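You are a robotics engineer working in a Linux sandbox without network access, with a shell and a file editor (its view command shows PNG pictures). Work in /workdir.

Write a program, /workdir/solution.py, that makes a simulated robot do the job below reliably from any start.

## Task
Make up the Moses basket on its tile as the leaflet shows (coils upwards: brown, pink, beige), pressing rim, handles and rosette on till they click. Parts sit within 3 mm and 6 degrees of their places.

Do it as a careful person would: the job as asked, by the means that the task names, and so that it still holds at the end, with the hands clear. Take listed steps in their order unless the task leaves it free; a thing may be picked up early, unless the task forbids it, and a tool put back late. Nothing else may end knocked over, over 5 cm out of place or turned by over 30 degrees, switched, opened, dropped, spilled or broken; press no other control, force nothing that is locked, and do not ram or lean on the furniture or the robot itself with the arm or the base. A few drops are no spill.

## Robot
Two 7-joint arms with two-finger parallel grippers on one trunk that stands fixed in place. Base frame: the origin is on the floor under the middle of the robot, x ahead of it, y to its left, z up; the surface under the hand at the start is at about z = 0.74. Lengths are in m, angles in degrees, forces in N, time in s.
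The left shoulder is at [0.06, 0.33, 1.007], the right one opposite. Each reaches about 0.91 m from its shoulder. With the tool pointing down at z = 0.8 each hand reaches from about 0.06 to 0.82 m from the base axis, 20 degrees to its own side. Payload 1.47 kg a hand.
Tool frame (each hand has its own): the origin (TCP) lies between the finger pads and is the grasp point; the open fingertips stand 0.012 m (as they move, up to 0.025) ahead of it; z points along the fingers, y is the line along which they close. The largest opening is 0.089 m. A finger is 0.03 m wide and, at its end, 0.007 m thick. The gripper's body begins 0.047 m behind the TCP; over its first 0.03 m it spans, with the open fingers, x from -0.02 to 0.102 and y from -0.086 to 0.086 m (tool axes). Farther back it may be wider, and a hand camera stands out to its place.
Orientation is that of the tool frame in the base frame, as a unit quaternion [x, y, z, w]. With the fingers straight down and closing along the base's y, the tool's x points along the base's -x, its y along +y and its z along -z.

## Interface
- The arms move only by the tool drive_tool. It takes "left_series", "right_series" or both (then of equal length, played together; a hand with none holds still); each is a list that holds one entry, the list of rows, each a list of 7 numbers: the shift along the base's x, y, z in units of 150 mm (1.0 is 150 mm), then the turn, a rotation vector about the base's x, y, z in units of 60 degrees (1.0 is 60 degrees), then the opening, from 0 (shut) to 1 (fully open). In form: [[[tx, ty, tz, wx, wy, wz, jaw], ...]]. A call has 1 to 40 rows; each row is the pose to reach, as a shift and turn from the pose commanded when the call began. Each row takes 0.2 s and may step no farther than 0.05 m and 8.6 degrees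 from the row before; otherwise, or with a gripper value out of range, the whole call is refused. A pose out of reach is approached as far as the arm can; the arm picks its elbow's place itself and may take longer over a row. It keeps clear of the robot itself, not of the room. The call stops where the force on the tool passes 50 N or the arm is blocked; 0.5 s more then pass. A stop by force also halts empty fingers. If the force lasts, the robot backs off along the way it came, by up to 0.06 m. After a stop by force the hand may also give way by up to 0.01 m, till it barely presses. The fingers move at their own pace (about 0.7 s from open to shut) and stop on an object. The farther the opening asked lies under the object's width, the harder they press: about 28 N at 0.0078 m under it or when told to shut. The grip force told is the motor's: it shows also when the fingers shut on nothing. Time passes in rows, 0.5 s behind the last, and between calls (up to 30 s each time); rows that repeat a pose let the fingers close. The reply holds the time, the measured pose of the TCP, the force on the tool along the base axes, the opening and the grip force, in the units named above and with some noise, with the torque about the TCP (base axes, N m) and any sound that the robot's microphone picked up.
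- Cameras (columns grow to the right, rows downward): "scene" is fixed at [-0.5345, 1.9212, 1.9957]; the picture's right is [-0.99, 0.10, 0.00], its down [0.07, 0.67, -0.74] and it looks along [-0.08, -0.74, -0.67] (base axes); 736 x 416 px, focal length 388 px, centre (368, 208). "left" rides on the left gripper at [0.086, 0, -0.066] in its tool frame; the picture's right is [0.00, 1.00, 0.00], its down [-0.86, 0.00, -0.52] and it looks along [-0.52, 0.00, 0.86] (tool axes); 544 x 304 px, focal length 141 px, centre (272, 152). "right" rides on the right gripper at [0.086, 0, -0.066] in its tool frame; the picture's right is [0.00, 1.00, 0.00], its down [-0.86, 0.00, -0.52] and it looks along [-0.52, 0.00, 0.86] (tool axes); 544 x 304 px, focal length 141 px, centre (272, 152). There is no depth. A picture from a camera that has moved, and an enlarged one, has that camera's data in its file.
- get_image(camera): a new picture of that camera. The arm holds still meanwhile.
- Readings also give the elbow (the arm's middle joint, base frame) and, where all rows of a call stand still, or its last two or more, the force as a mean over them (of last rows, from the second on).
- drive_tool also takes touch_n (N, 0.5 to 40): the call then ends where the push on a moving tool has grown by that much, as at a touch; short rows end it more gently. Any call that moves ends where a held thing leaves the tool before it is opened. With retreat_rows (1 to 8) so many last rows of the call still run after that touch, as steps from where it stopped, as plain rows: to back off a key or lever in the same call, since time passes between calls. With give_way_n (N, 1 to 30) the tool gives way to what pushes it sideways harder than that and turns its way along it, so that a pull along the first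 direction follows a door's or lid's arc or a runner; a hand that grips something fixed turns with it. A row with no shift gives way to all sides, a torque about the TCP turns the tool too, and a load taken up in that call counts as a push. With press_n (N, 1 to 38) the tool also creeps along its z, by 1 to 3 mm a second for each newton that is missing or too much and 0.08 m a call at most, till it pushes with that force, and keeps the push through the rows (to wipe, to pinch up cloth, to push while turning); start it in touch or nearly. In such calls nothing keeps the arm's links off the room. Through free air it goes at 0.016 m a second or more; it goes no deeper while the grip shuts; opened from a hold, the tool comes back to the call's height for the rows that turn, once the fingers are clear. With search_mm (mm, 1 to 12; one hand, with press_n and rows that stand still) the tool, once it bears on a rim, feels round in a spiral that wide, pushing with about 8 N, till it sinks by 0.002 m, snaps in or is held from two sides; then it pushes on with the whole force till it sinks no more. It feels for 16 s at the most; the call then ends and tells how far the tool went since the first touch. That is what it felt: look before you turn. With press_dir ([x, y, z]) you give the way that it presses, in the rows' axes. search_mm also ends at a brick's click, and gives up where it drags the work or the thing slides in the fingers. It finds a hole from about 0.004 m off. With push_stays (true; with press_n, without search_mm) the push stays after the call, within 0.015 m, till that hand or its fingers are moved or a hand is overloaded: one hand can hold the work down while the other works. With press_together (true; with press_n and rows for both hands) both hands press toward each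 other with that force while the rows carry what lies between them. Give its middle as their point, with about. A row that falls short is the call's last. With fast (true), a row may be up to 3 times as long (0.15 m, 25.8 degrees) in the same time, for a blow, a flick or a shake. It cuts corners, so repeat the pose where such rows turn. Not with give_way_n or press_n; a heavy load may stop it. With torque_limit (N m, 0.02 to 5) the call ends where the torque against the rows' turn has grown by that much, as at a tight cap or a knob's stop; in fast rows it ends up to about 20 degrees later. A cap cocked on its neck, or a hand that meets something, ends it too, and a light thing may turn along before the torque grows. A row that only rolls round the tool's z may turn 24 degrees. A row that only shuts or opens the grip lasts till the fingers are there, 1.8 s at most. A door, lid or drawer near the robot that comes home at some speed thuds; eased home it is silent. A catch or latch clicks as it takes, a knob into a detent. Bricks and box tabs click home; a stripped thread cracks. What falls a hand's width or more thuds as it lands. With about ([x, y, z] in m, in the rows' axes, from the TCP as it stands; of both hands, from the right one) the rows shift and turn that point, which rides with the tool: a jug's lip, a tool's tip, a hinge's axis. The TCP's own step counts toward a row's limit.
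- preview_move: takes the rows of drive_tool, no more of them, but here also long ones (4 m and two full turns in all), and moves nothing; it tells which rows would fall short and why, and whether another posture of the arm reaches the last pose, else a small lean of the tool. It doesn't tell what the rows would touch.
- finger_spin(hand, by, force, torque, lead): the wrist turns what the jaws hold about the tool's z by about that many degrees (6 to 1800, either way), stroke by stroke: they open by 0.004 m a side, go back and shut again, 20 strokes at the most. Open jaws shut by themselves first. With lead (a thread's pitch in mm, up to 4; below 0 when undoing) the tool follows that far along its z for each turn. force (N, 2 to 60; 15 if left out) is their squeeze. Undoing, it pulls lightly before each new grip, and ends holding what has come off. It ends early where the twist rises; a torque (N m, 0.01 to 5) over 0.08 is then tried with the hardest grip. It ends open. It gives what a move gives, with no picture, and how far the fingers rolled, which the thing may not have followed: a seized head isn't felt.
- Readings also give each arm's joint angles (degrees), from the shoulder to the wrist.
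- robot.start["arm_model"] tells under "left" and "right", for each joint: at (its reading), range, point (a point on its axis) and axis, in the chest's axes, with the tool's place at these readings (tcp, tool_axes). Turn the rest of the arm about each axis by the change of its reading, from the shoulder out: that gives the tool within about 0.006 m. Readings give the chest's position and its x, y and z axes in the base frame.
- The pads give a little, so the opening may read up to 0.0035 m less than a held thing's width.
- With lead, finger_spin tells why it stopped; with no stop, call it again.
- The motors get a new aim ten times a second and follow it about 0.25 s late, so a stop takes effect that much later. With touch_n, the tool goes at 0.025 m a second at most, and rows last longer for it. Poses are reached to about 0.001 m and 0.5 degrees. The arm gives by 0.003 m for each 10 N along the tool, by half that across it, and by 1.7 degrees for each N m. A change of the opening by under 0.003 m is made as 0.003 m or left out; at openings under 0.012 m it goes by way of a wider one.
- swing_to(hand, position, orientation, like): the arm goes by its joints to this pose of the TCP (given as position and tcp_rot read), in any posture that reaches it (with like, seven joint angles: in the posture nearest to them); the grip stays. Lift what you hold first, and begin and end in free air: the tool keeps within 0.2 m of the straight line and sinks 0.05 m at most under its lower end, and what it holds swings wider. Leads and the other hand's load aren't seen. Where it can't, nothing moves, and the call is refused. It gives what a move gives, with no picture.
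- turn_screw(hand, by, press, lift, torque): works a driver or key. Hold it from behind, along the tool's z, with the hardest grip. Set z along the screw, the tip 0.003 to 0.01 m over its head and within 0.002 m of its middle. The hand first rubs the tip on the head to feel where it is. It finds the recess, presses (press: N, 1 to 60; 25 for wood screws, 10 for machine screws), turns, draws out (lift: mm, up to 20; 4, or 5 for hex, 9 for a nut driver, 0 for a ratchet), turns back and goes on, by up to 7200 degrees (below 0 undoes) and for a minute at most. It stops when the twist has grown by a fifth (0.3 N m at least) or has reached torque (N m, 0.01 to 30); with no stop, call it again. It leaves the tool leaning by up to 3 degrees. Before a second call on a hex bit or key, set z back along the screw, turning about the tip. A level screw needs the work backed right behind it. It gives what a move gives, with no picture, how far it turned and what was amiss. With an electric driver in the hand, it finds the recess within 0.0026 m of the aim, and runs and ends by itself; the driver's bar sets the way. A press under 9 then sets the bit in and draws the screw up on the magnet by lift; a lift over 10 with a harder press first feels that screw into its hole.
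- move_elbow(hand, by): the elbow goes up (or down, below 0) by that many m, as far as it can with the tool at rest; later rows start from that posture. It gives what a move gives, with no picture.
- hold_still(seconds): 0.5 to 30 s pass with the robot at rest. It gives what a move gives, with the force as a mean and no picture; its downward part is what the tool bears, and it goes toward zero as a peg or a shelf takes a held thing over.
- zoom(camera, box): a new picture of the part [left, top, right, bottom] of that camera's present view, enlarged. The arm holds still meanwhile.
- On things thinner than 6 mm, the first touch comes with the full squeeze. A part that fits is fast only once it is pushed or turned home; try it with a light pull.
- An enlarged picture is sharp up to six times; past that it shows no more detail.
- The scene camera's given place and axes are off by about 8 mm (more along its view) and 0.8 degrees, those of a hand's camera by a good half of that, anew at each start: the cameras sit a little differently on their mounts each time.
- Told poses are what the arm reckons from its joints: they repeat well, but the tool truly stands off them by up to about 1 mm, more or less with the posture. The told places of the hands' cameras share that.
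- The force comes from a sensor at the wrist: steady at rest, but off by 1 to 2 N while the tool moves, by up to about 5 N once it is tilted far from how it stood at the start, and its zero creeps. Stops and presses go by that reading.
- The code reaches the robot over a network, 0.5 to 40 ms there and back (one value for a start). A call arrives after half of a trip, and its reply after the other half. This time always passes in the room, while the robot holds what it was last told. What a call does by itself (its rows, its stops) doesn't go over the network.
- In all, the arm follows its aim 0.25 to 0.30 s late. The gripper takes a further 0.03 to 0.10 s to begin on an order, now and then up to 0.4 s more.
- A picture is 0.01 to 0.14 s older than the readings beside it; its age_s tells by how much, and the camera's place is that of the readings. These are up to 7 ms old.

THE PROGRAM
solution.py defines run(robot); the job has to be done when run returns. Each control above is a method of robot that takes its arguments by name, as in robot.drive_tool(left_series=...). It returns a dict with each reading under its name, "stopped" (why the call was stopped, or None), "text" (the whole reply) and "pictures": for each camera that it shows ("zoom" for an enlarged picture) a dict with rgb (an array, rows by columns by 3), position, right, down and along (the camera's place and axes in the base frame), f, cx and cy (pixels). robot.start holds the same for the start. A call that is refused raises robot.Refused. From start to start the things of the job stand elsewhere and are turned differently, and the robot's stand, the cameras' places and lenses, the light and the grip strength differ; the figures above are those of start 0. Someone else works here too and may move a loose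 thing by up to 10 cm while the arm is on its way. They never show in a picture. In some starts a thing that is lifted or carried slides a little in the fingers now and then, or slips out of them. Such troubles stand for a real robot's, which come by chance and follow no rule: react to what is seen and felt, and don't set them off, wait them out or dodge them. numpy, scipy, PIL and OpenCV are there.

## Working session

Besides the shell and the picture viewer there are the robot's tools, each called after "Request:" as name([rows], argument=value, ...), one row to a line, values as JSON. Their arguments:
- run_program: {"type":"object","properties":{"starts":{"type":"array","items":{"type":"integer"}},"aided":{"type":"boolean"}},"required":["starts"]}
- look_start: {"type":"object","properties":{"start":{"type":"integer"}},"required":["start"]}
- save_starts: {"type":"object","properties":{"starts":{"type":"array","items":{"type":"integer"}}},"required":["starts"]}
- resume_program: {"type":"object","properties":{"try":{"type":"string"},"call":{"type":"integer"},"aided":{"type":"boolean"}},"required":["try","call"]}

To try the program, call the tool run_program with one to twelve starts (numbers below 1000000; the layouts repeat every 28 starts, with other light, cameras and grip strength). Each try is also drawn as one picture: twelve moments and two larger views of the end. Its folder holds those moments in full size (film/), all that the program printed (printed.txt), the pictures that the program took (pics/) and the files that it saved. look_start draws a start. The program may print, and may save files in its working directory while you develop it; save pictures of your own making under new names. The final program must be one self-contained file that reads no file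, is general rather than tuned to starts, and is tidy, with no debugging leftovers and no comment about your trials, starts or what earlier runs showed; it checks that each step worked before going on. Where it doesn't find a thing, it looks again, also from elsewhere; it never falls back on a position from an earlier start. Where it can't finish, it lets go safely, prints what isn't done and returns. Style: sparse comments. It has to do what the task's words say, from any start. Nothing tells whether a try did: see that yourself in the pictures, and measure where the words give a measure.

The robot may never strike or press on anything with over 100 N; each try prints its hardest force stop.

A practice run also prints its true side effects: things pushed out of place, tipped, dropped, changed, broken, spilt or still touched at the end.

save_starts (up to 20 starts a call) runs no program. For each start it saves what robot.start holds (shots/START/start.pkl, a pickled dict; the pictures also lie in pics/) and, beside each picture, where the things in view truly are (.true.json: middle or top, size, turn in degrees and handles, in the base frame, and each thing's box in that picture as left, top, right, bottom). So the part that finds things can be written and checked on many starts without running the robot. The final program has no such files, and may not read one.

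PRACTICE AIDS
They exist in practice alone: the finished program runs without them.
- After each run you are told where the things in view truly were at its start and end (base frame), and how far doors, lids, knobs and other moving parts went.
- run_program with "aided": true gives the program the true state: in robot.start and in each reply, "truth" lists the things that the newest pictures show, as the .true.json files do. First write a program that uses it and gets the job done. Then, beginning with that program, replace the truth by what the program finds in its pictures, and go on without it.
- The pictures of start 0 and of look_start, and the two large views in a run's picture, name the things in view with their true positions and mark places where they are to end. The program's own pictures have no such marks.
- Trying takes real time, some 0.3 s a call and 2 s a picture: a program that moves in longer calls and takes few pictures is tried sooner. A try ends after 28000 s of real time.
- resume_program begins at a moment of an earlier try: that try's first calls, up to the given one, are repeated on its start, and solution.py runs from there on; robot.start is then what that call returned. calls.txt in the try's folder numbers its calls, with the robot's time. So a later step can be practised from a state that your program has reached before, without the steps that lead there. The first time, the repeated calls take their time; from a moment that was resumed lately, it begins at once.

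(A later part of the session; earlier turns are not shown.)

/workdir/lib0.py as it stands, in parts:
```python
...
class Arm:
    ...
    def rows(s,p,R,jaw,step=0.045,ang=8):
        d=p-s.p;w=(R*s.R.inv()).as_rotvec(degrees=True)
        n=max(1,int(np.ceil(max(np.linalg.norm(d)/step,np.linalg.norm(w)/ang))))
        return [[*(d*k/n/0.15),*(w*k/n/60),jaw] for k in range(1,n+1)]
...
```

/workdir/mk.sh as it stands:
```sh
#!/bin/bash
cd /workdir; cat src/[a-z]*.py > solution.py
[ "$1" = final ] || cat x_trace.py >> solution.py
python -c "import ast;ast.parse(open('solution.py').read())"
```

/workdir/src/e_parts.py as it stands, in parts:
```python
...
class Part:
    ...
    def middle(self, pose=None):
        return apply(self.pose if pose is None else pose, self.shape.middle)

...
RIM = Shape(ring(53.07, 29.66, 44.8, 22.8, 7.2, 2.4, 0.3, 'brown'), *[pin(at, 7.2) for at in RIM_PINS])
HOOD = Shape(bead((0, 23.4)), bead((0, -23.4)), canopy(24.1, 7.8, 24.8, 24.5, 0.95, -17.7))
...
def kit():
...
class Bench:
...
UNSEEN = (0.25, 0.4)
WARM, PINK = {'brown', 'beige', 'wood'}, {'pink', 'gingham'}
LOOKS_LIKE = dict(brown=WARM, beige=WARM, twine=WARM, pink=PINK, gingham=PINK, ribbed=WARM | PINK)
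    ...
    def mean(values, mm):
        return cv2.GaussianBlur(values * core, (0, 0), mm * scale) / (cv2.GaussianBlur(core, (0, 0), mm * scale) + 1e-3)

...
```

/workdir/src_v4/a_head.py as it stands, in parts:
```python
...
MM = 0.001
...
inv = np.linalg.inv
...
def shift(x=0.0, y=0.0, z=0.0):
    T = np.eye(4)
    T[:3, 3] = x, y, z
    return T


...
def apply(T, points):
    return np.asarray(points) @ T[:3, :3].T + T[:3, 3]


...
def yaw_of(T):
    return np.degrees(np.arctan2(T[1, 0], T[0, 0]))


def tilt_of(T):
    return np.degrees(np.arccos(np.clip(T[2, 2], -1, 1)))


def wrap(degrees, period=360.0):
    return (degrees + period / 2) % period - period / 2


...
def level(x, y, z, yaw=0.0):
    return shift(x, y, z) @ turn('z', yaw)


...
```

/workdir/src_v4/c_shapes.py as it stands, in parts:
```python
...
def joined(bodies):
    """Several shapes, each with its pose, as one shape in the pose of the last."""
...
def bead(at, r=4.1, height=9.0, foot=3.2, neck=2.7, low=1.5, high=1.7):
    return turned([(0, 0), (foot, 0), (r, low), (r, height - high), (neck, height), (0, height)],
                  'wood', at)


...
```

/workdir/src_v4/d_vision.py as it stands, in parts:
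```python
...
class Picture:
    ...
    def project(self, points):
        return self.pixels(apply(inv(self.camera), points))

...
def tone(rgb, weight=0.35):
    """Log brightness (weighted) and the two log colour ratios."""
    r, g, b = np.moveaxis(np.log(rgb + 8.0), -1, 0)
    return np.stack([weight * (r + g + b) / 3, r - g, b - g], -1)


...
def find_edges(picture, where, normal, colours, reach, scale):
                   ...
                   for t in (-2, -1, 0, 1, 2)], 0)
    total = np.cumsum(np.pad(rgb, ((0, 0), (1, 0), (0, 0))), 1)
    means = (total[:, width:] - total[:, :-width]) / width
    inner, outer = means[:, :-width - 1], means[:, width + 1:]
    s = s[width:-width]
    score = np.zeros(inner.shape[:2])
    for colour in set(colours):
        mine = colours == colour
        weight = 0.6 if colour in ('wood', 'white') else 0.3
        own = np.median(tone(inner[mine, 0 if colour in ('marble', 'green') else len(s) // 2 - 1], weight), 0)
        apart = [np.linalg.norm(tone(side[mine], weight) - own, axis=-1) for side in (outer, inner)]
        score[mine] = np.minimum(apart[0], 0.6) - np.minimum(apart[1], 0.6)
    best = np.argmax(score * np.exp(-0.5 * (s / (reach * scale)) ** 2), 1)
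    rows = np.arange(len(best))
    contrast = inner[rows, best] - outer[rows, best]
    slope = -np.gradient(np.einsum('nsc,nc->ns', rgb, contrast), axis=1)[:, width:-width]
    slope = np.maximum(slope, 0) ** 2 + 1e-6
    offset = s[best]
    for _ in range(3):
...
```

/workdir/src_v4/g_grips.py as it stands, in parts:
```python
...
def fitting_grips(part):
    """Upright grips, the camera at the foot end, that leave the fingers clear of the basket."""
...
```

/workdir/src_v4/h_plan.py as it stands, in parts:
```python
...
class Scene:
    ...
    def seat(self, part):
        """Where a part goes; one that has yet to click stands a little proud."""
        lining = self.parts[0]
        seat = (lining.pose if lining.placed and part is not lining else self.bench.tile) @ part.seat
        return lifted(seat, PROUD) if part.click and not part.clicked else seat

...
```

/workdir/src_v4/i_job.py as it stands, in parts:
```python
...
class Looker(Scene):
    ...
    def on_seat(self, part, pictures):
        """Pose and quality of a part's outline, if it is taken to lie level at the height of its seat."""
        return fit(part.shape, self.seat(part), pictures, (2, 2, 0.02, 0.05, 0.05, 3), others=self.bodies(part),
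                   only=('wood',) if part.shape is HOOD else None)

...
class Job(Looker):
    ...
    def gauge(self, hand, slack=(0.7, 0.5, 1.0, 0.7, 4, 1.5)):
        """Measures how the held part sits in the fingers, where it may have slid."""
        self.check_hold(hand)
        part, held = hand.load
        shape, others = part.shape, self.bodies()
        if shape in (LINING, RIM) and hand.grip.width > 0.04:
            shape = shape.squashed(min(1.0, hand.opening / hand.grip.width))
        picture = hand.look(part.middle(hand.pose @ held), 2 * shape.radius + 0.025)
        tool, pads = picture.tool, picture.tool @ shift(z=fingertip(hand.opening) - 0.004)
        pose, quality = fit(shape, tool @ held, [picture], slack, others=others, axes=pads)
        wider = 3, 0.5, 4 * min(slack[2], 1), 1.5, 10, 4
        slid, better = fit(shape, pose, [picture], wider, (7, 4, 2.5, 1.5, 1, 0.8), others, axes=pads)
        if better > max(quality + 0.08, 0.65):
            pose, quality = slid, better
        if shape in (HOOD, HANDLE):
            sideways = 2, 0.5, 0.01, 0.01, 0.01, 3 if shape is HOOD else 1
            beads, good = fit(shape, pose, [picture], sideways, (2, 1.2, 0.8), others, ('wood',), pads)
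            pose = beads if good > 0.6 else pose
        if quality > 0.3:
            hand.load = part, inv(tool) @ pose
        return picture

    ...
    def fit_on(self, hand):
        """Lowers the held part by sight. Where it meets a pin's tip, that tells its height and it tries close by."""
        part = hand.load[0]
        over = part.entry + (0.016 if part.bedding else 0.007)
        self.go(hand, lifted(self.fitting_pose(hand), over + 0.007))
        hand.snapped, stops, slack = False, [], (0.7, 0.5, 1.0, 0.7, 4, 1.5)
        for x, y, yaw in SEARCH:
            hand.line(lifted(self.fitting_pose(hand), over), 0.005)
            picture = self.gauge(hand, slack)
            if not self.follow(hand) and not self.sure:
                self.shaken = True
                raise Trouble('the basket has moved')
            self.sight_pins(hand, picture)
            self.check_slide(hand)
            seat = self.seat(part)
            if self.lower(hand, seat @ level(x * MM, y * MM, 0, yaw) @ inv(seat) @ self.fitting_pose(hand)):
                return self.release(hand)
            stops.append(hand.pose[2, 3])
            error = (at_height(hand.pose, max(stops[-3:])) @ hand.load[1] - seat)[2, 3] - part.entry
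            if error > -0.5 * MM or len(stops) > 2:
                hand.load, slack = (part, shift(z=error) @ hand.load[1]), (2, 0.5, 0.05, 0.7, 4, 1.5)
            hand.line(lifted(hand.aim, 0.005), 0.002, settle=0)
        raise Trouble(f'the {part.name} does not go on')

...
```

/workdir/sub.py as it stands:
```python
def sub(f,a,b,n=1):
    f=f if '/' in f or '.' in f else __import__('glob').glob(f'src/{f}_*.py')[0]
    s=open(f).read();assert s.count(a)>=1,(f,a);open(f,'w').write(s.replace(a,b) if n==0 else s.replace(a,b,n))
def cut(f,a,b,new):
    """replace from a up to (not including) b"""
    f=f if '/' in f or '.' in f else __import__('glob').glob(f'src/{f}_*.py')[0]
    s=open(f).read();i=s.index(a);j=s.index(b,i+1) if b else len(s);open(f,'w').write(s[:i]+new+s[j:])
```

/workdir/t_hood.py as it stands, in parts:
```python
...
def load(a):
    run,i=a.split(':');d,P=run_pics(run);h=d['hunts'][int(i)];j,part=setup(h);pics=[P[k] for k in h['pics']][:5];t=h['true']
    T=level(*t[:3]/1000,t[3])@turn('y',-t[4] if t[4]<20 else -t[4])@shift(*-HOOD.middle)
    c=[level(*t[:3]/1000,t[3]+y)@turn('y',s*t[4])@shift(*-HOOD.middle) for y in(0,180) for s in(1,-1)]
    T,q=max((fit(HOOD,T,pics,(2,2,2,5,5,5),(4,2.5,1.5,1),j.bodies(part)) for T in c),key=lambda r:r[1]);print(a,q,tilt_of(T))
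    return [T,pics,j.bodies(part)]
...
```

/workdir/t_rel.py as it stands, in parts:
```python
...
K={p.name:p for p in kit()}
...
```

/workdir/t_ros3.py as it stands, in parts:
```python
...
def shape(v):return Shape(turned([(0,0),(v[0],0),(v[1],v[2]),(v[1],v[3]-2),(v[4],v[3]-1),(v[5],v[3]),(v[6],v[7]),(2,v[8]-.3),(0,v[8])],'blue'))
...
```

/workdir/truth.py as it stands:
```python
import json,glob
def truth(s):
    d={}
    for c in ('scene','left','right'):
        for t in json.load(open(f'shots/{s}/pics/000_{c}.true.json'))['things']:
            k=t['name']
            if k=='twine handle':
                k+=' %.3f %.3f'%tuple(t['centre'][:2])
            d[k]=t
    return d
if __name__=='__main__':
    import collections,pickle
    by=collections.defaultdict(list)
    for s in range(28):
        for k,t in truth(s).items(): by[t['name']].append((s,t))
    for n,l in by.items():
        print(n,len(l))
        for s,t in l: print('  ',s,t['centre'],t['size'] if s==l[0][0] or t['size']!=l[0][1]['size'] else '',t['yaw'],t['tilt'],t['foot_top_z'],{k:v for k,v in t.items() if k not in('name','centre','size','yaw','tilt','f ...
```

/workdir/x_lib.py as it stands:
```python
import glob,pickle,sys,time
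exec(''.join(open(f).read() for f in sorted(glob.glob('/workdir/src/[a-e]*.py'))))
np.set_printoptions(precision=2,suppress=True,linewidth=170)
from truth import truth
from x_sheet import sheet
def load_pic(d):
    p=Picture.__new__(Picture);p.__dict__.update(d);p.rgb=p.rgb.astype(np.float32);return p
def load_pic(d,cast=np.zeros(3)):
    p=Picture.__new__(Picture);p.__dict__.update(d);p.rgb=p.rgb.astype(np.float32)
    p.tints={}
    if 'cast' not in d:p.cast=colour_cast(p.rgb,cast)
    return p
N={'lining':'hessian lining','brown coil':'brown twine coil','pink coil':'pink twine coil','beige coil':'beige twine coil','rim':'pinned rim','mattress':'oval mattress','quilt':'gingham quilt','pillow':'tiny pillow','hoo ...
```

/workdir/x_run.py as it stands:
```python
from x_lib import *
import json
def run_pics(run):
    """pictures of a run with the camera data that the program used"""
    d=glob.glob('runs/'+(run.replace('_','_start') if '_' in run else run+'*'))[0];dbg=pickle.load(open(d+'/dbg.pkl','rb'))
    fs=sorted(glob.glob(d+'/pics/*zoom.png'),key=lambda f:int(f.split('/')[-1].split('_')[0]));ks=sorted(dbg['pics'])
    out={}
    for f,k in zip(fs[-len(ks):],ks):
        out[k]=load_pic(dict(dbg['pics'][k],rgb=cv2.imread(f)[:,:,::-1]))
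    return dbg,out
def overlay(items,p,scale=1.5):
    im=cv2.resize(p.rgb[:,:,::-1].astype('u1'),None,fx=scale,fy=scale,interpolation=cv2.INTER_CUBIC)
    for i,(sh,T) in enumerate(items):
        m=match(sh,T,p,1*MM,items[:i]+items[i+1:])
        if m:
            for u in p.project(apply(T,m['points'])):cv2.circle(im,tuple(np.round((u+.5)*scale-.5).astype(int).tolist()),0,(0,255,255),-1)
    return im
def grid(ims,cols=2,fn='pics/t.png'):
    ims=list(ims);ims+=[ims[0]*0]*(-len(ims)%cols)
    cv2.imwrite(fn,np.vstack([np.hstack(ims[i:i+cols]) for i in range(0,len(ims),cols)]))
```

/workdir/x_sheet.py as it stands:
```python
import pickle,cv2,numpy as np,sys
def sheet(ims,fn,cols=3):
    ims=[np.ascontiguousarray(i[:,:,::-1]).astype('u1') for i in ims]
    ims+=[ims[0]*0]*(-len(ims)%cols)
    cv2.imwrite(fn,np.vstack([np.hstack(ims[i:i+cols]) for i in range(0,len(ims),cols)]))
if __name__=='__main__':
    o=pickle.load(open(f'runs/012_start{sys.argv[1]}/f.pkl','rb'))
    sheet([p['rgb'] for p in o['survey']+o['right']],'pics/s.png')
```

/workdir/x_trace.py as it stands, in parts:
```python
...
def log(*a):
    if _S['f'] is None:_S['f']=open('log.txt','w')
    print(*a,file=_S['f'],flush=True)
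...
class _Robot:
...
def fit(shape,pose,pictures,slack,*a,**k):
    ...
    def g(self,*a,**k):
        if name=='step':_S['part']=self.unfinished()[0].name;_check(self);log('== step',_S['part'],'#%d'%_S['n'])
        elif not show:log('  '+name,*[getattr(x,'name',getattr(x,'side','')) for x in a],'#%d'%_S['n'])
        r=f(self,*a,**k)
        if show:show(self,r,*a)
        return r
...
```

```bash
cd /workdir && cat > t_g.py <<'E'
from x_run import *
import sys
d,P=run_pics(sys.argv[1]);F=d['fits'];K={p.name:p for p in kit()};ims=[]
for k in map(int,sys.argv[2:]):
    r=F[k];p=P[r['pics'][-1]];sh=K[r['name']].shape;im=overlay([(sh,r['T'])],p,2.5)
    u=np.clip(p.project(apply(r['T'],sh.middle))*2.5,(200,300),np.array(im.shape[1::-1])-(200,300)).astype(int);im=im[u[1]-300:u[1]+300,u[0]-200:u[0]+200].copy()
    cv2.putText(im,'%d q%.2f'%(k,r['q']),(4,16),0,.6,(255,255,255));ims.append(im)
grid(ims,4)
E
python t_g.py 031_14 220 230 240 250
```

```text
(no output)
```

View /workdir/pics/t.png

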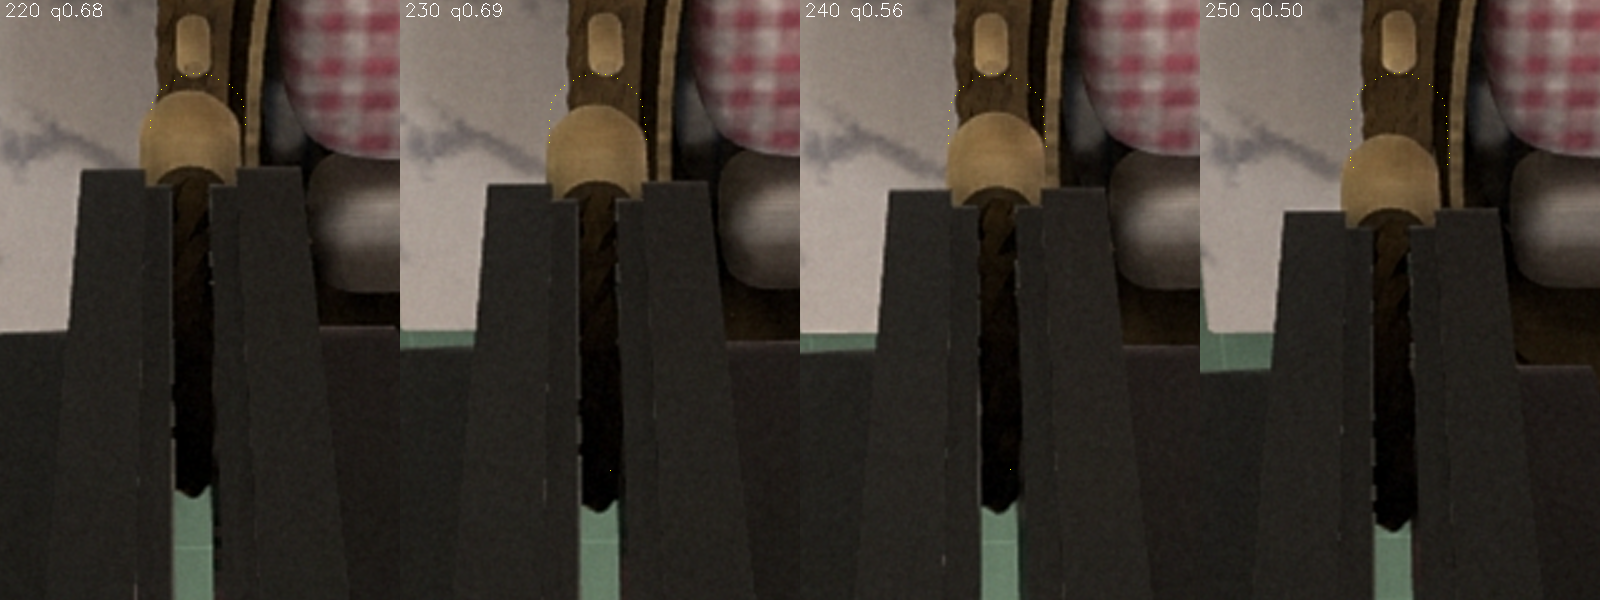

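```bash
cd /workdir && python - <<'E'
from sub import *
sub('c',"""(neck, height), (0, height)],
                  'wood', at)""","""(neck, height), (0, height)],
                  'bead', at)""")
sub('d',"""        weight = 0.6 if colour in ('wood', 'white') else 0.3
        own = np.median(tone(inner[mine, 0 if colour in ('marble', 'green') else len(s) // 2 - 1], weight), 0)
""","""        weight = 0.6 if colour in ('wood', 'bead', 'white') else 0.3
        depth = {'marble': 1.0, 'green': 1.0, 'bead': 2.5 * MM, 'blue': 2.5 * MM}.get(colour, 0.0) * scale
        own = np.median(tone(inner[mine, max(len(s) // 2 - 1 - int(depth), 0)], weight), 0)
""")
sub('e',"{'brown', 'beige', 'wood'}","{'brown', 'beige', 'wood', 'bead'}")
sub('i',"only=('wood',) if part.shape is HOOD","only=('bead',) if part.shape is HOOD")
sub('i',"others, ('wood',), pads)","others, ('bead',), pads)")
sub('i',"over = part.entry + (0.016 if part.bedding else 0.007)","over = part.entry + (0.016 if part.bedding else 0.01 if part.pins else 0.007)")
E
./mk.sh; cat x_lib.py | head -30; cat > t_gauge.py <<'E'
from x_run import *
import sys,types
part=sys.argv[1];tn={'rosette':'ribbon rosette','hood':'gingham hood'}.get(part,'twine handle')
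K={p.name:p for p in kit()};al=[]
for run in sys.argv[2:]:
    d,P=run_pics(run);F=d['fits'];rows=[];seen=set();start=None
    for k in sorted(F):
        r=F[k]
        if not r['name'] or part not in r['name']:continue
        if r['who']=='gauge' and r['pics'][0] not in seen:seen.add(r['pics'][0]);g=r
        if r['who']=='gauge':last=r
        if r['who']=='trace':start=None
        if r['who']=='sight_pins' and g['pics']==r['pics']:
            p=P[r['pics'][0]];t=d['pics'][r['pics'][0]]['truth'];t=t['things'] if isinstance(t,dict) else t;pt=K[r['name']]
            c=[np.array(x['centre']) for x in t if x['name']==tn];rim=[x for x in t if x['name']=='pinned rim']
            if not c or not rim:continue
            start=inv(p.tool)@g['pose'] if start is None else start
            hand=types.SimpleNamespace(load=(pt,start),pose=p.tool,opening=p.opening,look=lambda *a:p,squeeze=9,grip=fitting_grips(pt)[0])
            j=types.SimpleNamespace(check_hold=lambda h:0,bodies=lambda:[(RIM,r['T'])])
            Job.gauge(j,hand);start=hand.load[1];R=r['T'][:3,:3];row=[]
            for T in(last['T'],p.tool@start):
                mid=apply(T,pt.shape.middle);c0=min(c,key=lambda c:np.linalg.norm(c-mid));e=R.T@(mid-c0)*1000;er=R.T@(apply(r['T'],RIM.middle)-rim[0]['centre'])*1000
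                ray=R.T@(mid-p.camera[:3,3]);row+=[e[0]-e[2]*ray[0]/ray[2]-er[0],e[1]-er[1],e[2]]
            rows.append(row)
    if rows:A=np.array(rows);al.append(A.mean(0));print(run,len(A),'old',A[:,:3].mean(0).round(1),'max',np.abs(A[:,0]).max().round(1),'new',A[:,3:].mean(0).round(1),'max',np.abs(A[:,3]).max().round(1))
print(np.mean(al,0).round(2),np.std(al,0).round(2))
E
R="031_0 031_2 031_4 031_5 031_9 031_11 031_12 031_14 031_15 031_16 031_17 031_18"; python t_gauge.py handle $R & python t_gauge.py rosette $R > /tmp/r.txt; wait; cat /tmp/r.txt;  python t_gauge.py hood $R | tail -1
```

```text
import glob,pickle,sys,time
exec(''.join(open(f).read() for f in sorted(glob.glob('/workdir/src/[a-e]*.py'))))
np.set_printoptions(precision=2,suppress=True,linewidth=170)
from truth import truth
from x_sheet import sheet
def load_pic(d):
    p=Picture.__new__(Picture);p.__dict__.update(d);p.rgb=p.rgb.astype(np.float32);return p
def load_pic(d,cast=np.zeros(3)):
    p=Picture.__new__(Picture);p.__dict__.update(d);p.rgb=p.rgb.astype(np.float32)
    p.tints={}
    if 'cast' not in d:p.cast=colour_cast(p.rgb,cast)
    return p
N={'lining':'hessian lining','brown coil':'brown twine coil','pink coil':'pink twine coil','beige coil':'beige twine coil','rim':'pinned rim','mattress':'oval mattress','quilt':'gingham quilt','pillow':'tiny pillow','hood':'gingham hood','first handle':'twine handle','second handle':'twine handle','rosette':'ribbon rosette'}Traceback (most recent call last):
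  File "/workdir/t_gauge.py", line 18, in <module>
    hand=types.SimpleNamespace(load=(pt,start),pose=p.tool,opening=p.opening,look=lambda *a:p,squeeze=9,grip=fitting_grips(pt)[0])
                                                                                                             ^^^^^^^^^^^^^
NameError: name 'fitting_grips' is not defined
Traceback (most recent call last):
  File "/workdir/t_gauge.py", line 18, in <module>
    hand=types.SimpleNamespace(load=(pt,start),pose=p.tool,opening=p.opening,look=lambda *a:p,squeeze=9,grip=fitting_grips(pt)[0])
                                                                                                             ^^^^^^^^^^^^^
NameError: name 'fitting_grips' is not defined
Traceback (most recent call last):
  File "/workdir/t_gauge.py", line 18, in <module>
    hand=types.SimpleNamespace(load=(pt,start),pose=p.tool,opening=p.opening,look=lambda *a:p,squeeze=9,grip=fitting_grips(pt)[0])
                                                                                                             ^^^^^^^^^^^^^
NameError: name 'fitting_grips' is not defined
```

```bash
cd /workdir && sed -i "s#src/\[a-e\]\*.py#src/[a-i]*.py#" x_lib.py; R="031_0 031_2 031_4 031_5 031_9 031_11 031_12 031_14 031_15 031_16 031_17 031_18"; python t_gauge.py handle $R & python t_gauge.py rosette $R > /tmp/r.txt; wait; cat /tmp/r.txt;  python t_gauge.py hood $R | tail -1
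```

```text
031_0 14 old [ 0.1  0.2 -0.3] max 0.8 new [-0.   0.2  0.4] max 0.7
031_2 5 old [ 0.4  0.  -0.2] max 0.7 new [0.3 0.  0. ] max 0.7
031_4 2 old [ 0.1 -0.2  0.2] max 0.4 new [ 0.2 -0.2 -0.1] max 0.7
031_5 19 old [0.5 0.1 0.2] max 1.0 new [0.3 0.1 0.9] max 0.9
031_9 2 old [-0.3 -0.   0.8] max 1.2 new [-0.3 -0.   0.8] max 1.2
031_11 16 old [0.4 0.2 0.4] max 1.3 new [0.3 0.3 0.6] max 1.2
031_12 18 old [ 0.2 -0.1 -1.1] max 1.2 new [ 0.3 -0.1 -1.3] max 1.2
031_14 21 old [ 1.6 -0.4 -0.7] max 7.5 new [ 0.2 -0.3 -0.1] max 0.9
031_15 2 old [-0.8  0.6  0.9] max 0.9 new [-0.8  0.6  0.9] max 0.9
031_16 7 old [-0.1 -0.1  0.1] max 1.3 new [-0.1 -0.1  0.4] max 1.4
031_17 10 old [ 0.9 -0.  -0.6] max 1.4 new [ 0.8 -0.  -0.6] max 1.5
031_18 3 old [ 0.3 -0.4 -0. ] max 0.6 new [ 0.3 -0.4  0. ] max 0.6
[ 0.27 -0.01 -0.01  0.12 -0.    0.16] [0.57 0.27 0.58 0.4  0.26 0.63]
031_0 2 old [-1.   0.8  1. ] max 1.3 new [0.1 0.7 2. ] max 0.5
031_2 2 old [-1.   0.5  0.4] max 1.4 new [ 0.4  0.5 -0. ] max 0.7
031_4 23 old [-1.4 -0.8 -0.4] max 2.7 new [-0.1 -0.8  0.8] max 1.2
031_5 2 old [-0.8 -0.4  0.6] max 1.2 new [ 0.5 -0.4  0.1] max 0.8
031_9 1 old [-1.4 -0.2  1.9] max 1.4 new [-0.1 -0.2  1. ] max 0.1
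031_11 2 old [-0.8  0.   0.5] max 1.3 new [0.5 0.1 0.2] max 0.9
031_12 23 old [-0.5 -0.4 -1. ] max 1.1 new [ 0.7 -0.5  0.2] max 1.4
031_14 28 old [-1.2  0.5 -0.1] max 2.1 new [0.1 0.6 0.4] max 0.7
031_15 1 old [-1.1  1.4  1.1] max 1.1 new [ 0.2  1.3 -0.1] max 0.2
031_16 2 old [-1.4  0.3  0. ] max 1.5 new [-0.1  0.3  0.2] max 0.2
031_17 1 old [-0.5 -0.  -0.8] max 0.5 new [ 0.8  0.  -1.5] max 0.8
031_18 9 old [-0.4 -0.2 -0.6] max 1.1 new [ 0.8 -0.2 -0.1] max 1.3
[-0.96  0.12  0.21  0.3   0.1   0.27] [0.35 0.59 0.83 0.33 0.57 0.79]
[-0.31  0.07  0.5  -0.24  0.06  0.33] [0.54 0.45 0.51 0.56 0.45 0.57]
```

```bash
cd /workdir && cat > t_miss.py <<'E'
import sys,re,glob,numpy as np
for run in sys.argv[2:]:
    part=None;out=[]
    for l in open('runs/%s/log.txt'%run.replace('_','_start')):
        if l.startswith('== step'):part=l
        if part and sys.argv[1] in part:
            if 'fit_on' in l:out.append('\n   ')
            if 'NOTE short' in l:
                a=[np.array(x.split(),float) for x in re.findall(r'\[([^\]]*)\]',l)];out.append('%s(%.1f,%.1f)'%(l.split()[2],*a[0]))
    print(run,*out)
E
python t_miss.py handle 031_0 031_5 031_11 031_12 031_17 031_16; python t_miss.py rim 031_12
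```

```text
031_0 
    4.8(-0.1,0.4) -0.1(0.2,-0.4) 
    4.9(-0.4,-0.1) 4.8(-0.7,-0.0) 4.8(-0.4,0.4) 3.7(0.8,-0.5) 5.0(-0.3,0.9) 4.7(-0.1,-1.5) 4.9(0.1,0.6) 4.5(0.3,0.3) 4.8(-1.3,1.2) 4.7(-0.7,-0.8) 3.8(0.8,0.1) -0.4(0.8,-0.2)
031_5 
    0.2(-0.1,0.1) 
    5.4(0.0,0.1) 4.5(0.1,0.0) 4.5(-0.7,-0.5) 3.0(0.7,1.0) 4.6(-0.1,0.5) 4.6(-0.3,-0.5) 4.6(-0.0,-0.5) 4.1(0.3,0.0) 4.7(-0.5,0.9) 4.8(-0.7,-0.6) 3.8(0.5,1.3) 4.7(0.6,-1.0) 4.7(-0.2,-0.7) 4.6(-1.1,0.7) 4.6(0.3,0.3) 4.5(1.1,-0.2) 4.8(-1.6,0.0) -0.2(1.0,-0.4)
031_11 
    4.5(-0.1,0.3) 4.7(-0.1,-0.0) 4.8(-0.8,0.7) 5.0(0.8,0.5) -0.2(0.6,0.9) 
    3.6(1.1,0.2) 4.8(-0.5,0.3) 4.5(-0.2,0.0) 3.6(0.9,-0.1) 4.6(-0.1,1.0) 5.0(-0.6,-1.2) 4.4(0.1,0.1) 4.4(0.2,0.6) 4.5(-0.1,0.4) 4.9(-0.3,-0.5) -0.2(1.0,0.2)
031_12 
    4.3(0.9,0.6) 5.1(-0.1,0.1) 4.4(-0.6,0.2) 4.4(0.2,0.1) 4.3(-0.0,0.7) 4.8(0.1,-1.1) 4.5(-0.2,0.2) 4.6(-0.2,-0.2) 4.5(-0.7,1.1) 4.6(-0.5,-0.4) 4.5(1.0,0.2) 4.7(0.9,-0.8) 4.6(-0.2,0.3) 4.6(-0.5,0.4) 4.6(0.2,0.2) 4.6(1.0,0.3) 0.3(-1.4,0.0) 
    -0.1(-0.2,0.0)
031_17 
    4.7(-0.3,0.0) 4.1(0.2,0.4) 4.9(-0.5,0.5) 4.7(-0.1,-0.4) 4.8(0.1,1.4) -0.4(0.3,-0.3) 
    3.1(-0.2,-0.0) 4.5(-0.0,-0.2) 4.7(-0.6,0.2) -0.3(0.3,0.0)
031_16 
    -0.7(-0.1,0.2) 
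    3.1(0.4,-0.1) 5.1(-0.5,0.2) 3.7(-0.1,0.0) 3.8(0.2,0.1) 4.5(0.4,0.9) 0.0(-0.6,-0.7)
031_12 
    4.0(-0.1,-0.2) 5.8(0.6,0.4) 4.8(-0.7,0.1) 5.5(0.8,-0.2) 6.6(0.0,0.9) 3.3(-0.0,-0.9)
```

```bash
cd /workdir && grep -B6 "NOTE STUCK" runs/031_start16/log.txt | grep -v fit | cut -c1-170; for s in 2 5; do grep -E "== step|NOTE (seated|TROUBLE)|HUNT|coax|tamp" runs/031_start$s/log.txt | awk '/step pillow/{f=1} /step hood/{f=0} f' | cut -c1-170; done; for s in 0 4 17; do echo == $s; grep -E "NOTE (short|seated|TROUBLE)|HUNT|tamp" runs/031_start$s/log.txt | awk '/seated rim/{exit} 1' | grep -B2 -A4 "coil is not on" | cut -c1-170; done
```

```text
     #211 347.7s drive l 2  [697.4   4.4 773.4] F [-0.1  0.5  0.1] op 60.8/0.1  
     #212 348.6s drive l 2  [697.5   4.4 773.6] F [-0.2  0.6  0.7] op 57.6/1.7  
   held off by [-0.44  0.17 -0.01] [-0.07 -0.47  0.35]
     #214 349.8s drive l 4 {'touch_n': 5} [698.    4.3 782.1] F [-0.1  0.4 -0.1] op 57.6/2.0 STOP stopped in row 3 (left hand): the held thing left the tool; the commande
  NOTE STUCK [-0.1  0.4 -0.1]
== step pillow #314
  NOTE seated pillow [-0.19 -0.47  0.  ] [-0.    0.    0.09] 0.5753012048192772 0.8433734939759037 | true [-0.3  0.5  0.4] y0 t0
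  NOTE TROUBLE the pillow is not on its seat
== step pillow #344
  HUNT pillow (548.8 -151.4 782.5 y-88.8 t0.0) [ 548.82 -151.41  787.55] true [ 550. -153.  788.   91.    0.]
== step pillow #340
  NOTE seated pillow [ 0.01 -1.71  0.  ] [-0.    0.    1.24] 0.5661538461538461 0.9347181008902077 | true [ 0.7 -0.5  0.4] y2 t0
  NOTE TROUBLE the pillow is not on its seat
== step pillow #371
  HUNT pillow (598.6 -53.1 782.8 y-90.2 t0.0) [598.65 -53.11 787.77] true [600. -54. 788.  91.   0.]
== 0
  NOTE short 12.4 of 16.6 off [-0.07  0.17] | true [-2.  -0.1 12.1] y0 t6
  NOTE seated beige coil [-1.87 -1.85 -0.  ] [-0.   -0.    3.71] 0.3784860557768924 0.48788927335640137 | true [-1.  -0.1 12.1] y0 t6
  NOTE TROUBLE the beige coil is not on its seat
  HUNT beige coil (551.9 -130.6 794.5 y-92.6 t6.5) [ 551.97 -130.12  798.51] true [ 551. -131.  798.   87.    6.]
  tamp beige coil #255
  NOTE seated beige coil [1.79 1.07 0.  ] [ 0.    0.   -4.43] 0.7177700348432056 0.804093567251462 | true [ 1.1 -0.9  3.1] y-1 t4
  NOTE short 6.9 of 5.8 off [0.57 0.15] | true [1. 0. 8.] y-1 t2
== 4
  NOTE short 21.3 of 25.6 off [ 0.09 -0.2 ] | true [ 1.   0.  20.1] y0 t3
  NOTE seated pink coil [-1.78 -1.63  0.  ] [ 0.  -0.   2.4] 0.44221105527638194 0.9272030651340997 | true [ 1.   0.  11.1] y0 t7
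  NOTE TROUBLE the pink coil is not on its seat
  HUNT pink coil (601.4 -30.7 783.5 y-90.6 t7.4) [601.32 -31.18 787.55] true [601. -31. 788.  90.   7.]
  tamp pink coil #169
  NOTE seated pink coil [-1.71 -0.5  -0.  ] [-0.    0.   -1.79] 0.9568627450980393 0.9645669291338582 | true [-0.   0.   0.1] y0 t0
  NOTE short 10.6 of 16.6 off [-0.12  0.24] | true [-0.   1.  11.1] y0 t0
== 17
  NOTE short 22.9 of 25.6 off [-0.36  0.31] | true [-1.   1.  22.1] y0 t4
  NOTE seated pink coil [-1.95 -1.51  0.  ] [0.  0.  1.7] 0.43564356435643564 0.9490196078431372 | true [ 0.   0.  11.1] y0 t7
  NOTE TROUBLE the pink coil is not on its seat
  HUNT pink coil (550.5 -28.9 782.6 y-89.6 t6.9) [550.64 -28.42 786.66] true [550. -29. 788. -89.   7.]
  tamp pink coil #186
  NOTE seated pink coil [-0.59 -0.28  0.  ] [0.   0.   2.58] 0.285 0.46124031007751937 | true [ 0.   0.  10.1] y0 t6
  NOTE TROUBLE the pink coil is not on its seat
  HUNT pink coil (550.9 -28.9 781.5 y-89.0 t6.7) [550.76 -28.44 785.52] true [550. -29. 787. -89.   6.]
  tamp pink coil #205
  NOTE seated pink coil [0.86 0.42 0.  ] [-0.   -0.    1.27] 0.9247787610619469 0.9295154185022027 | true [ 1.  -0.   0.1] y0 t0
  NOTE short 8.0 of 16.6 off [-0.25  0.02] | true [0.  1.  8.1] y0 t1
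```

```bash
cd /workdir && for f in runs/029_start*/log.txt runs/031_start*/log.txt; do grep -E "NOTE seated (quilt|pillow)|  coax" $f | grep -B1 -A1 coax | grep -v "^--" | sed -e 's/NOTE seated//' -e 's/\(\.[0-9][0-9]\)[0-9]*/\1/g' | awk -v f=$f 'NR==1{print f} !/coax/{print}' | cut -c1-130; done; cat > t_reg.py <<'E'
from x_run import *
import sys
K={p.name:p for p in kit()};R={}
for run in sys.argv[1:]:
    d,P=run_pics(run);F=d['fits'];last=None
    for k in sorted(F):
        r=F[k]
        if r['who']=='follow':last=r
        if r['who']=='on_seat' and r['name'] in('quilt','pillow') and len(r['pics'])==2:
            pt=K[r['name']];t=d['pics'][r['pics'][1]]['truth'];t={x['name']:x for x in(t['things'] if isinstance(t,dict) else t)}
            if N[pt.name] not in t or t[N[pt.name]]['tilt']>2 or 'hessian lining' not in t:continue
            base=r['pose']@inv(pt.seat);built=[(p.shape,base@p.seat) for p in kit()[:5]];more=[(K[n].shape,base@K[n].seat) for n in('mattress','quilt') if n!=pt.name]
            c=np.mean([t[n]['centre'] for n in('hessian lining','pinned rim') if n in t],0);y=t['hessian lining']['yaw']
            tr=np.r_[(apply(inv(level(*c[:2],0,wrap(y+90,180)-90)),t[N[pt.name]]['centre'])-pt.seat[:3,3])[:2]*1000,wrap(t[N[pt.name]]['yaw']-y,180)]
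            ps=[copy.copy(P[n]) for n in r['pics']];sh,po=joined(built);out=[]
            def est(ps):
                T,q=fit(pt.shape,r['pose'],ps,(2,2,.02,.05,.05,3),others=built+more);D=inv(r['pose'])@T;return [*(np.r_[D[:2,3]*1000,yaw_of(D)]-tr),q]
            out.append(est(ps))
            for p in ps:
                seen,q=fit(sh,po,[p],(2,2,.01,.01,.01,2),others=more);p.camera=po@inv(seen)@p.camera
            out+=[est(ps),est(ps[1:]),est(ps[:1])];R.setdefault(pt.name,[]).append(out)
for n,A in R.items():
    A=np.array(A);print(n,len(A))
    for i,w in enumerate(('now','registered','above','foot')):print('  ',w,A[:,i].mean(0),A[:,i].std(0),np.abs(A[:,i]).max(0)[:3])
E
python t_reg.py 031_0 031_2 031_4 031_5 031_9 031_11 031_12 031_14 031_15 031_16 031_17 031_18
```

```text
runs/029_start1/log.txt
   quilt [ 1.58 -0.8  -0.  ] [ 0.   -0.    0.02] 0.66 0.62 | true [1.7 0.  0.1] y-1 t0
   quilt [ 1.35 -0.95  0.  ] [ 0.   -0.   -0.54] 0.63 0.63 | true [ 1.7 -1.   0.1] y-1 t0
   quilt [ 0.91 -0.7   0.  ] [-0.   -0.    0.17] 0.67 0.68 | true [0.7 0.  0.1] y0 t0
runs/029_start13/log.txt
   quilt [-0.77 -1.74  0.  ] [0.  0.  0.6] 0.84 0.81 | true [-1.3 -1.   0.1] y0 t0
   quilt [-0.55 -1.64  0.  ] [ 0.    0.   -0.12] 0.80 0.77 | true [-0.3 -2.   0.1] y-1 t0
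   quilt [-0.56 -1.33  0.  ] [ 0.   0.  -0.3] 0.81 0.81 | true [-0.3 -1.   0.1] y0 t0
runs/029_start6/log.txt
   pillow [ 1.78 -1.39  0.  ] [-0.    0.   -1.24] 0.70 0.86 | true [1.7 0.  0.4] y0 t0
   pillow [ 0.76 -0.71  0.  ] [0.   0.   0.13] 0.78 0.75 | true [ 1.7 -1.   0.4] y0 t0
runs/029_start9/log.txt
   pillow [ 1.34 -1.09  0.  ] [-0.    0.    1.41] 0.65 0.76 | true [0.7 0.  0.4] y2 t0
   pillow [ 1.27 -0.68  0.  ] [ 0.    0.   -0.35] 0.74 0.77 | true [0.7 0.  0.4] y0 t0
runs/031_start11/log.txt
   pillow [-1.25 -1.3   0.  ] [-0.    0.   -0.44] 0.89 0.95 | true [-1.3 -2.   0.4] y0 t0
   pillow [-1.16 -1.28 -0.  ] [-0.   0.  -0.2] 0.84 0.89 | true [-1.3 -1.   0.4] y1 t0
   pillow [0.55 0.23 0.  ] [-0.    0.   -0.29] 0.73 0.90 | true [0.7 0.  0.4] y1 t0
runs/031_start16/log.txt
   quilt [0.55 0.27 0.  ] [-0.    0.    4.06] 0.51 0.49 | true [0.7 1.  0.1] y0 t0
   quilt [ 0.62  0.92 -0.  ] [ 0.    0.   -1.11] 0.77 0.57 | true [0.7 1.  0.1] y0 t0
runs/031_start18/log.txt
   quilt [ 0.44 -1.84  0.  ] [ 0.   -0.    1.03] 0.68 0.68 | true [ 0.7 -1.   0.1] y1 t0
   quilt [ 0.47 -1.62  0.  ] [ 0.   -0.    0.47] 0.6 0.68 | true [ 0.7 -0.8  0.1] y1 t0
   quilt [ 0.31 -1.16  0.  ] [ 0.   -0.   -0.03] 0.58 0.62 | true [0.7 0.  0.1] y0 t0
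runs/031_start2/log.txt
   quilt [-1.74 -0.96 -0.  ] [-0.    0.   -3.52] 0.61 0.66 | true [-1.3 -1.   0.1] y0 t0
   quilt [-1.28 -1.78 -0.  ] [ 0.   -0.   -0.03] 0.62 0.72 | true [-0.3 -1.3  0.1] y0 t0
   quilt [-0.95 -1.22 -0.  ] [ 0.    0.   -0.02] 0.66 0.69 | true [-0.3 -0.2  0.1] y1 t0
quilt 17
   now [-0.36 -0.31  0.25  0.66] [0.74 0.58 1.67 0.1 ] [2.91 1.16 4.06]
   registered [-0.32 -0.26  0.59  0.68] [0.84 0.55 1.31 0.1 ] [3.22 1.28 3.51]
   above [ 0.06 -0.16  0.09  0.81] [0.41 0.49 0.97 0.06] [1.03 0.95 1.89]
   foot [-0.53 -0.3   0.18  0.58] [0.81 0.71 1.17 0.13] [3.05 1.75 3.21]
pillow 14
   now [-0.8  -0.39 -0.47  0.71] [0.71 0.7  0.96 0.14] [2.79 1.49 1.9 ]
   registered [-0.7  -0.12 -0.44  0.73] [1.02 0.62 0.92 0.14] [2.6  1.39 2.03]
   above [ 0.09 -0.16 -0.54  0.98] [0.4  0.63 0.96 0.03] [0.59 1.42 2.17]
   foot [-0.84 -0.06 -0.28  0.69] [0.98 0.6  0.92 0.12] [2.56 1.25 1.86]
```

```bash
cd /workdir && cat > t_reg2.py <<'E'
from x_run import *
import sys
K={p.name:p for p in kit()}
for run in sys.argv[1:]:
    d,P=run_pics(run);F=d['fits'];o=[]
    for k in sorted(F):
        r=F[k]
        if r['who']=='on_seat' and r['name'] in('mattress','quilt','pillow') and len(r['pics'])==2:
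            pt=K[r['name']];t=d['pics'][r['pics'][1]]['truth'];t={x['name']:x for x in(t['things'] if isinstance(t,dict) else t)}
            if N[pt.name] not in t:continue
            base=r['pose']@inv(pt.seat);built=[(p.shape,base@p.seat) for p in kit()[:5]];more=[(p.shape,base@p.seat) for p in kit()[5:[q.name for q in kit()].index(pt.name)]]
            ps=[copy.copy(P[n]) for n in r['pics']];sh,po=joined(built)
            for p in ps:
                seen,q=fit(sh,po,[p],(2,2,.01,.01,.01,2),others=more);p.camera=po@inv(seen)@p.camera
            T,q=fit(pt.shape,r['pose'],ps[1:],(2,2,.02,.05,.05,3),others=built+more)
            q2=fit(pt.shape,T,ps,(.3,.3,.02,.05,.05,.5),others=built+more)[1]
            Fr,b=fit(pt.shape,T,ps,(3,3,5,8,8,4),(5,3,2,1.2,.8),built+more);m=shift(*pt.shape.middle);D=inv(T@m)@Fr@m
            o.append('%s q%.2f/%.2f/%.2f z%.1f t%.0f [%.0f t%d]'%(pt.name[0],q,q2,b,D[2,3]*1000,tilt_of(D),(t[N[pt.name]]['centre'][2]-.759-pt.middle(pt.seat)[2])*1000,t[N[pt.name]]['tilt']))
    print(run,'; '.join(o))
E
python t_reg2.py 031_0 031_2 031_4 031_5 031_9 031_11 031_12 031_14 031_15 031_16 031_17 031_18 > /tmp/a.txt & python t_reg2.py 029_0 029_1 029_3 029_6 029_8 029_9 029_10 029_12 029_13 029_25; wait; cat /tmp/a.txt
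```

```text
029_0 m q1.00/0.98/0.99 z0.1 t1 [-0 t0]; q q0.76/0.65/0.65 z1.5 t1 [0 t0]; p q1.00/0.69/0.81 z0.7 t10 [0 t0]
029_1 m q1.00/0.98/0.97 z-1.1 t3 [-0 t0]; q q0.70/0.68/0.63 z0.7 t1 [0 t0]; q q0.67/0.67/0.67 z0.8 t0 [0 t0]; q q0.73/0.67/0.68 z0.3 t2 [0 t0]; p q0.99/0.77/0.80 z0.6 t10 [0 t0]
029_3 m q0.99/0.99/0.98 z0.3 t2 [-0 t0]; q q0.87/0.80/0.78 z1.2 t0 [0 t0]; p q1.00/0.74/0.82 z0.8 t2 [0 t0]
029_6 m q0.90/0.91/0.94 z-1.0 t2 [-0 t0]; q q0.83/0.64/0.66 z2.6 t7 [0 t0]; p q0.99/0.84/0.88 z0.7 t3 [0 t0]; p q0.91/0.75/0.85 z0.2 t7 [0 t0]
029_8 m q0.97/0.98/0.98 z-0.7 t2 [-0 t0]; q q0.71/0.62/0.70 z4.2 t13 [0 t0]; p q0.99/0.93/0.91 z0.3 t7 [0 t0]
029_9 m q1.00/0.99/0.99 z-0.1 t1 [-0 t0]; q q0.80/0.66/0.72 z4.0 t12 [0 t0]; p q0.98/0.72/0.80 z0.9 t9 [0 t0]; p q0.95/0.88/0.89 z0.1 t11 [0 t0]
029_10 m q1.00/1.00/1.00 z-0.0 t1 [-0 t0]; q q0.80/0.74/0.72 z0.9 t0 [0 t0]; p q0.98/0.73/0.80 z1.2 t1 [0 t0]
029_12 m q0.99/0.97/0.93 z-0.8 t1 [-0 t0]; q q0.56/0.46/0.57 z3.8 t6 [0 t0]; p q1.00/0.76/0.81 z0.7 t9 [0 t0]
029_13 m q0.96/0.95/0.97 z-0.4 t1 [-0 t0]; q q0.88/0.85/0.80 z3.5 t9 [0 t0]; q q0.91/0.80/0.71 z3.7 t10 [0 t0]; q q0.88/0.82/0.80 z3.1 t9 [0 t0]; p q0.99/0.73/0.81 z1.2 t2 [0 t0]
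029_25 m q1.00/1.00/1.00 z-0.3 t2 [-0 t0]; q q0.79/0.71/0.71 z1.2 t0 [0 t0]; p q0.98/0.81/0.84 z0.6 t6 [0 t0]
031_0 m q1.00/0.99/1.00 z-0.0 t1 [-0 t0]; q q0.82/0.72/0.67 z3.1 t11 [0 t0]; p q1.00/0.72/0.80 z0.8 t10 [0 t0]
031_2 m q0.90/0.94/0.95 z0.2 t0 [-0 t0]; q q0.84/0.74/0.72 z1.4 t1 [0 t0]; q q0.81/0.66/0.66 z4.3 t10 [0 t0]; q q0.81/0.68/0.70 z1.2 t1 [0 t0]; p q1.00/0.77/0.83 z0.9 t2 [0 t0]
031_4 m q1.00/1.00/1.00 z-0.2 t0 [-0 t0]; q q0.88/0.83/0.85 z0.5 t1 [0 t0]; p q1.00/0.70/0.81 z1.4 t2 [0 t0]
031_5 m q0.98/0.99/0.99 z0.0 t1 [-0 t0]; q q0.88/0.80/0.78 z0.8 t0 [0 t0]; p q0.98/0.71/0.81 z1.1 t1 [0 t0]
031_9 m q1.00/1.00/1.00 z-0.2 t1 [-0 t0]; q q0.77/0.68/0.68 z1.2 t2 [0 t0]; p q0.92/0.68/0.76 z0.9 t1 [0 t0]
031_11 m q0.94/0.97/0.95 z-0.2 t2 [-0 t0]; q q0.80/0.69/0.72 z3.8 t11 [0 t0]; p q1.00/0.94/0.95 z0.1 t2 [0 t0]; p q0.95/0.88/0.92 z-0.1 t2 [0 t0]; p q0.95/0.87/0.86 z-0.1 t2 [0 t0]
031_12 m q0.97/0.97/0.96 z-0.5 t0 [-0 t0]; q q0.89/0.86/0.87 z2.7 t8 [0 t0]; p q0.95/0.64/0.78 z1.3 t2 [0 t0]
031_14 m q0.99/1.00/0.98 z-0.1 t2 [-0 t0]; q q0.70/0.67/0.63 z1.8 t5 [0 t0]; p q1.00/0.78/0.87 z1.3 t1 [0 t0]
031_15 m q1.00/1.00/1.00 z0.4 t0 [-0 t0]; q q0.84/0.77/0.79 z3.5 t9 [0 t0]; p q0.99/0.89/0.92 z0.3 t0 [0 t0]
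031_16 m q0.97/0.99/0.98 z-0.8 t2 [-0 t0]; q q0.88/0.77/0.74 z4.0 t15 [0 t0]; q q0.85/0.78/0.59 z3.0 t10 [0 t0]; p q1.00/0.76/0.80 z1.0 t1 [0 t0]
031_17 m q1.00/1.00/1.00 z0.3 t2 [-0 t0]; q q0.66/0.54/0.65 z3.8 t11 [0 t0]; p q0.97/0.72/0.82 z0.9 t7 [0 t0]
031_18 m q0.67/0.77/0.77 z0.2 t1 [-0 t0]; q q0.81/0.70/0.72 z0.3 t3 [0 t0]; q q0.73/0.64/0.67 z3.4 t10 [0 t0]; q q0.78/0.65/0.69 z2.3 t6 [0 t0]; p q1.00/0.76/0.81 z0.5 t9 [0 t0]
```

```bash
cd /workdir && python - <<'E'
from x_lib import *
import os
for s in range(28):
    t=truth(s);t=t if isinstance(t,list) else list(t.values())
    t=[x for y in t for x in (y if isinstance(y,list) else [y])]
    tile=next(x for x in t if 'tile' in x['name']);B=level(tile['centre'][0]+.085,tile['centre'][1],.749,-90)
    pins=apply(B,[(x*MM,-110*MM,0) for x in(-300,-280,280,300)])
    for x in t:
        if 'board' in x['name'] or 'tile' in x['name']:continue
        loc=apply(inv(level(*x['centre'],x['yaw'])),pins)[:,:2]*1000;a,b=np.array(x['size'][:2])*500
        m=(np.abs(loc[:,0]/(a+2))**2.4+np.abs(loc[:,1]/(b+2))**2.4)<1
        if m.any():print(s,x['name'],x['centre'],'yaw',x['yaw'],'tilt',x['tilt'],'pins at',loc[m].round(0).tolist())
E
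ls -d runs/*_start7; grep -n -A14 "NOTE reach" runs/026_start7/log.txt | grep -v "fit[0-9]" | head -24 | cut -c1-200
```

```text
7 hessian lining [0.534, 0.272, 0.769] yaw -74.0 tilt 1 pins at [[-49.0, 5.0], [-29.0, -1.0]]
runs/026_start7
211:  NOTE reach -0.3 left 17.9
212-     #82 156.1s drive l 2  [534.4 271.1 791.1] F [ 0.6 -0.3 -0.1] op 45.6/0.1  
213-     #83 157.0s drive l 2  [535.  271.5 791.4] F [2.4 0.6 0.2] op 44.1/5.9  
216-   held off by [ 0.9   0.11 -1.22] [ 0.36  0.51 -0.26]
217-   TRUE brown twine coil [ 461. -228.  753.  179.   10.]
218-   TRUE pink twine coil [624. 194. 762. -90.   1.]
219-   TRUE beige twine coil [ 678. -204.  756.   71.    1.]
220-   TRUE oval mattress [719. 184. 767. 141.   1.]
221-   TRUE tiny pillow [ 663.  298.  764. -134.    1.]
222-   TRUE gingham quilt [ 757.  -63.  758. -156.    1.]
223-   TRUE pinned rim [700.  70. 763.  45.   1.]
224-   TRUE second handle [ 470. -311.  749. -178.   90.]
225-   TRUE small marble tile [549.  19. 762. -90.   1.]
--
305:  NOTE reach -0.3 left 18.0
306-     #151 300.5s drive l 2  [535.2 268.7 791. ] F [ 0.8 -0.2  0.1] op 44.7/0.0  
307-     #152 301.5s drive l 2  [535.3 268.7 791. ] F [ 0.9 -0.2  0.2] op 44.1/4.9  
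310-   held off by [ 0.79 -0.12 -1.89] [-0.3   1.07 -0.28]
311-   TRUE brown twine coil [ 462. -230.  753.  178.   10.]
312-   TRUE pink twine coil [625. 190. 761. -90.   1.]
313-   TRUE beige twine coil [ 679. -207.  756.   70.    1.]
314-   TRUE oval mattress [720. 180. 766. 141.   1.]
315-   TRUE tiny pillow [ 664.  294.  763. -134.    1.]
316-   TRUE gingham quilt [ 757.  -66.  758. -156.    1.]
```

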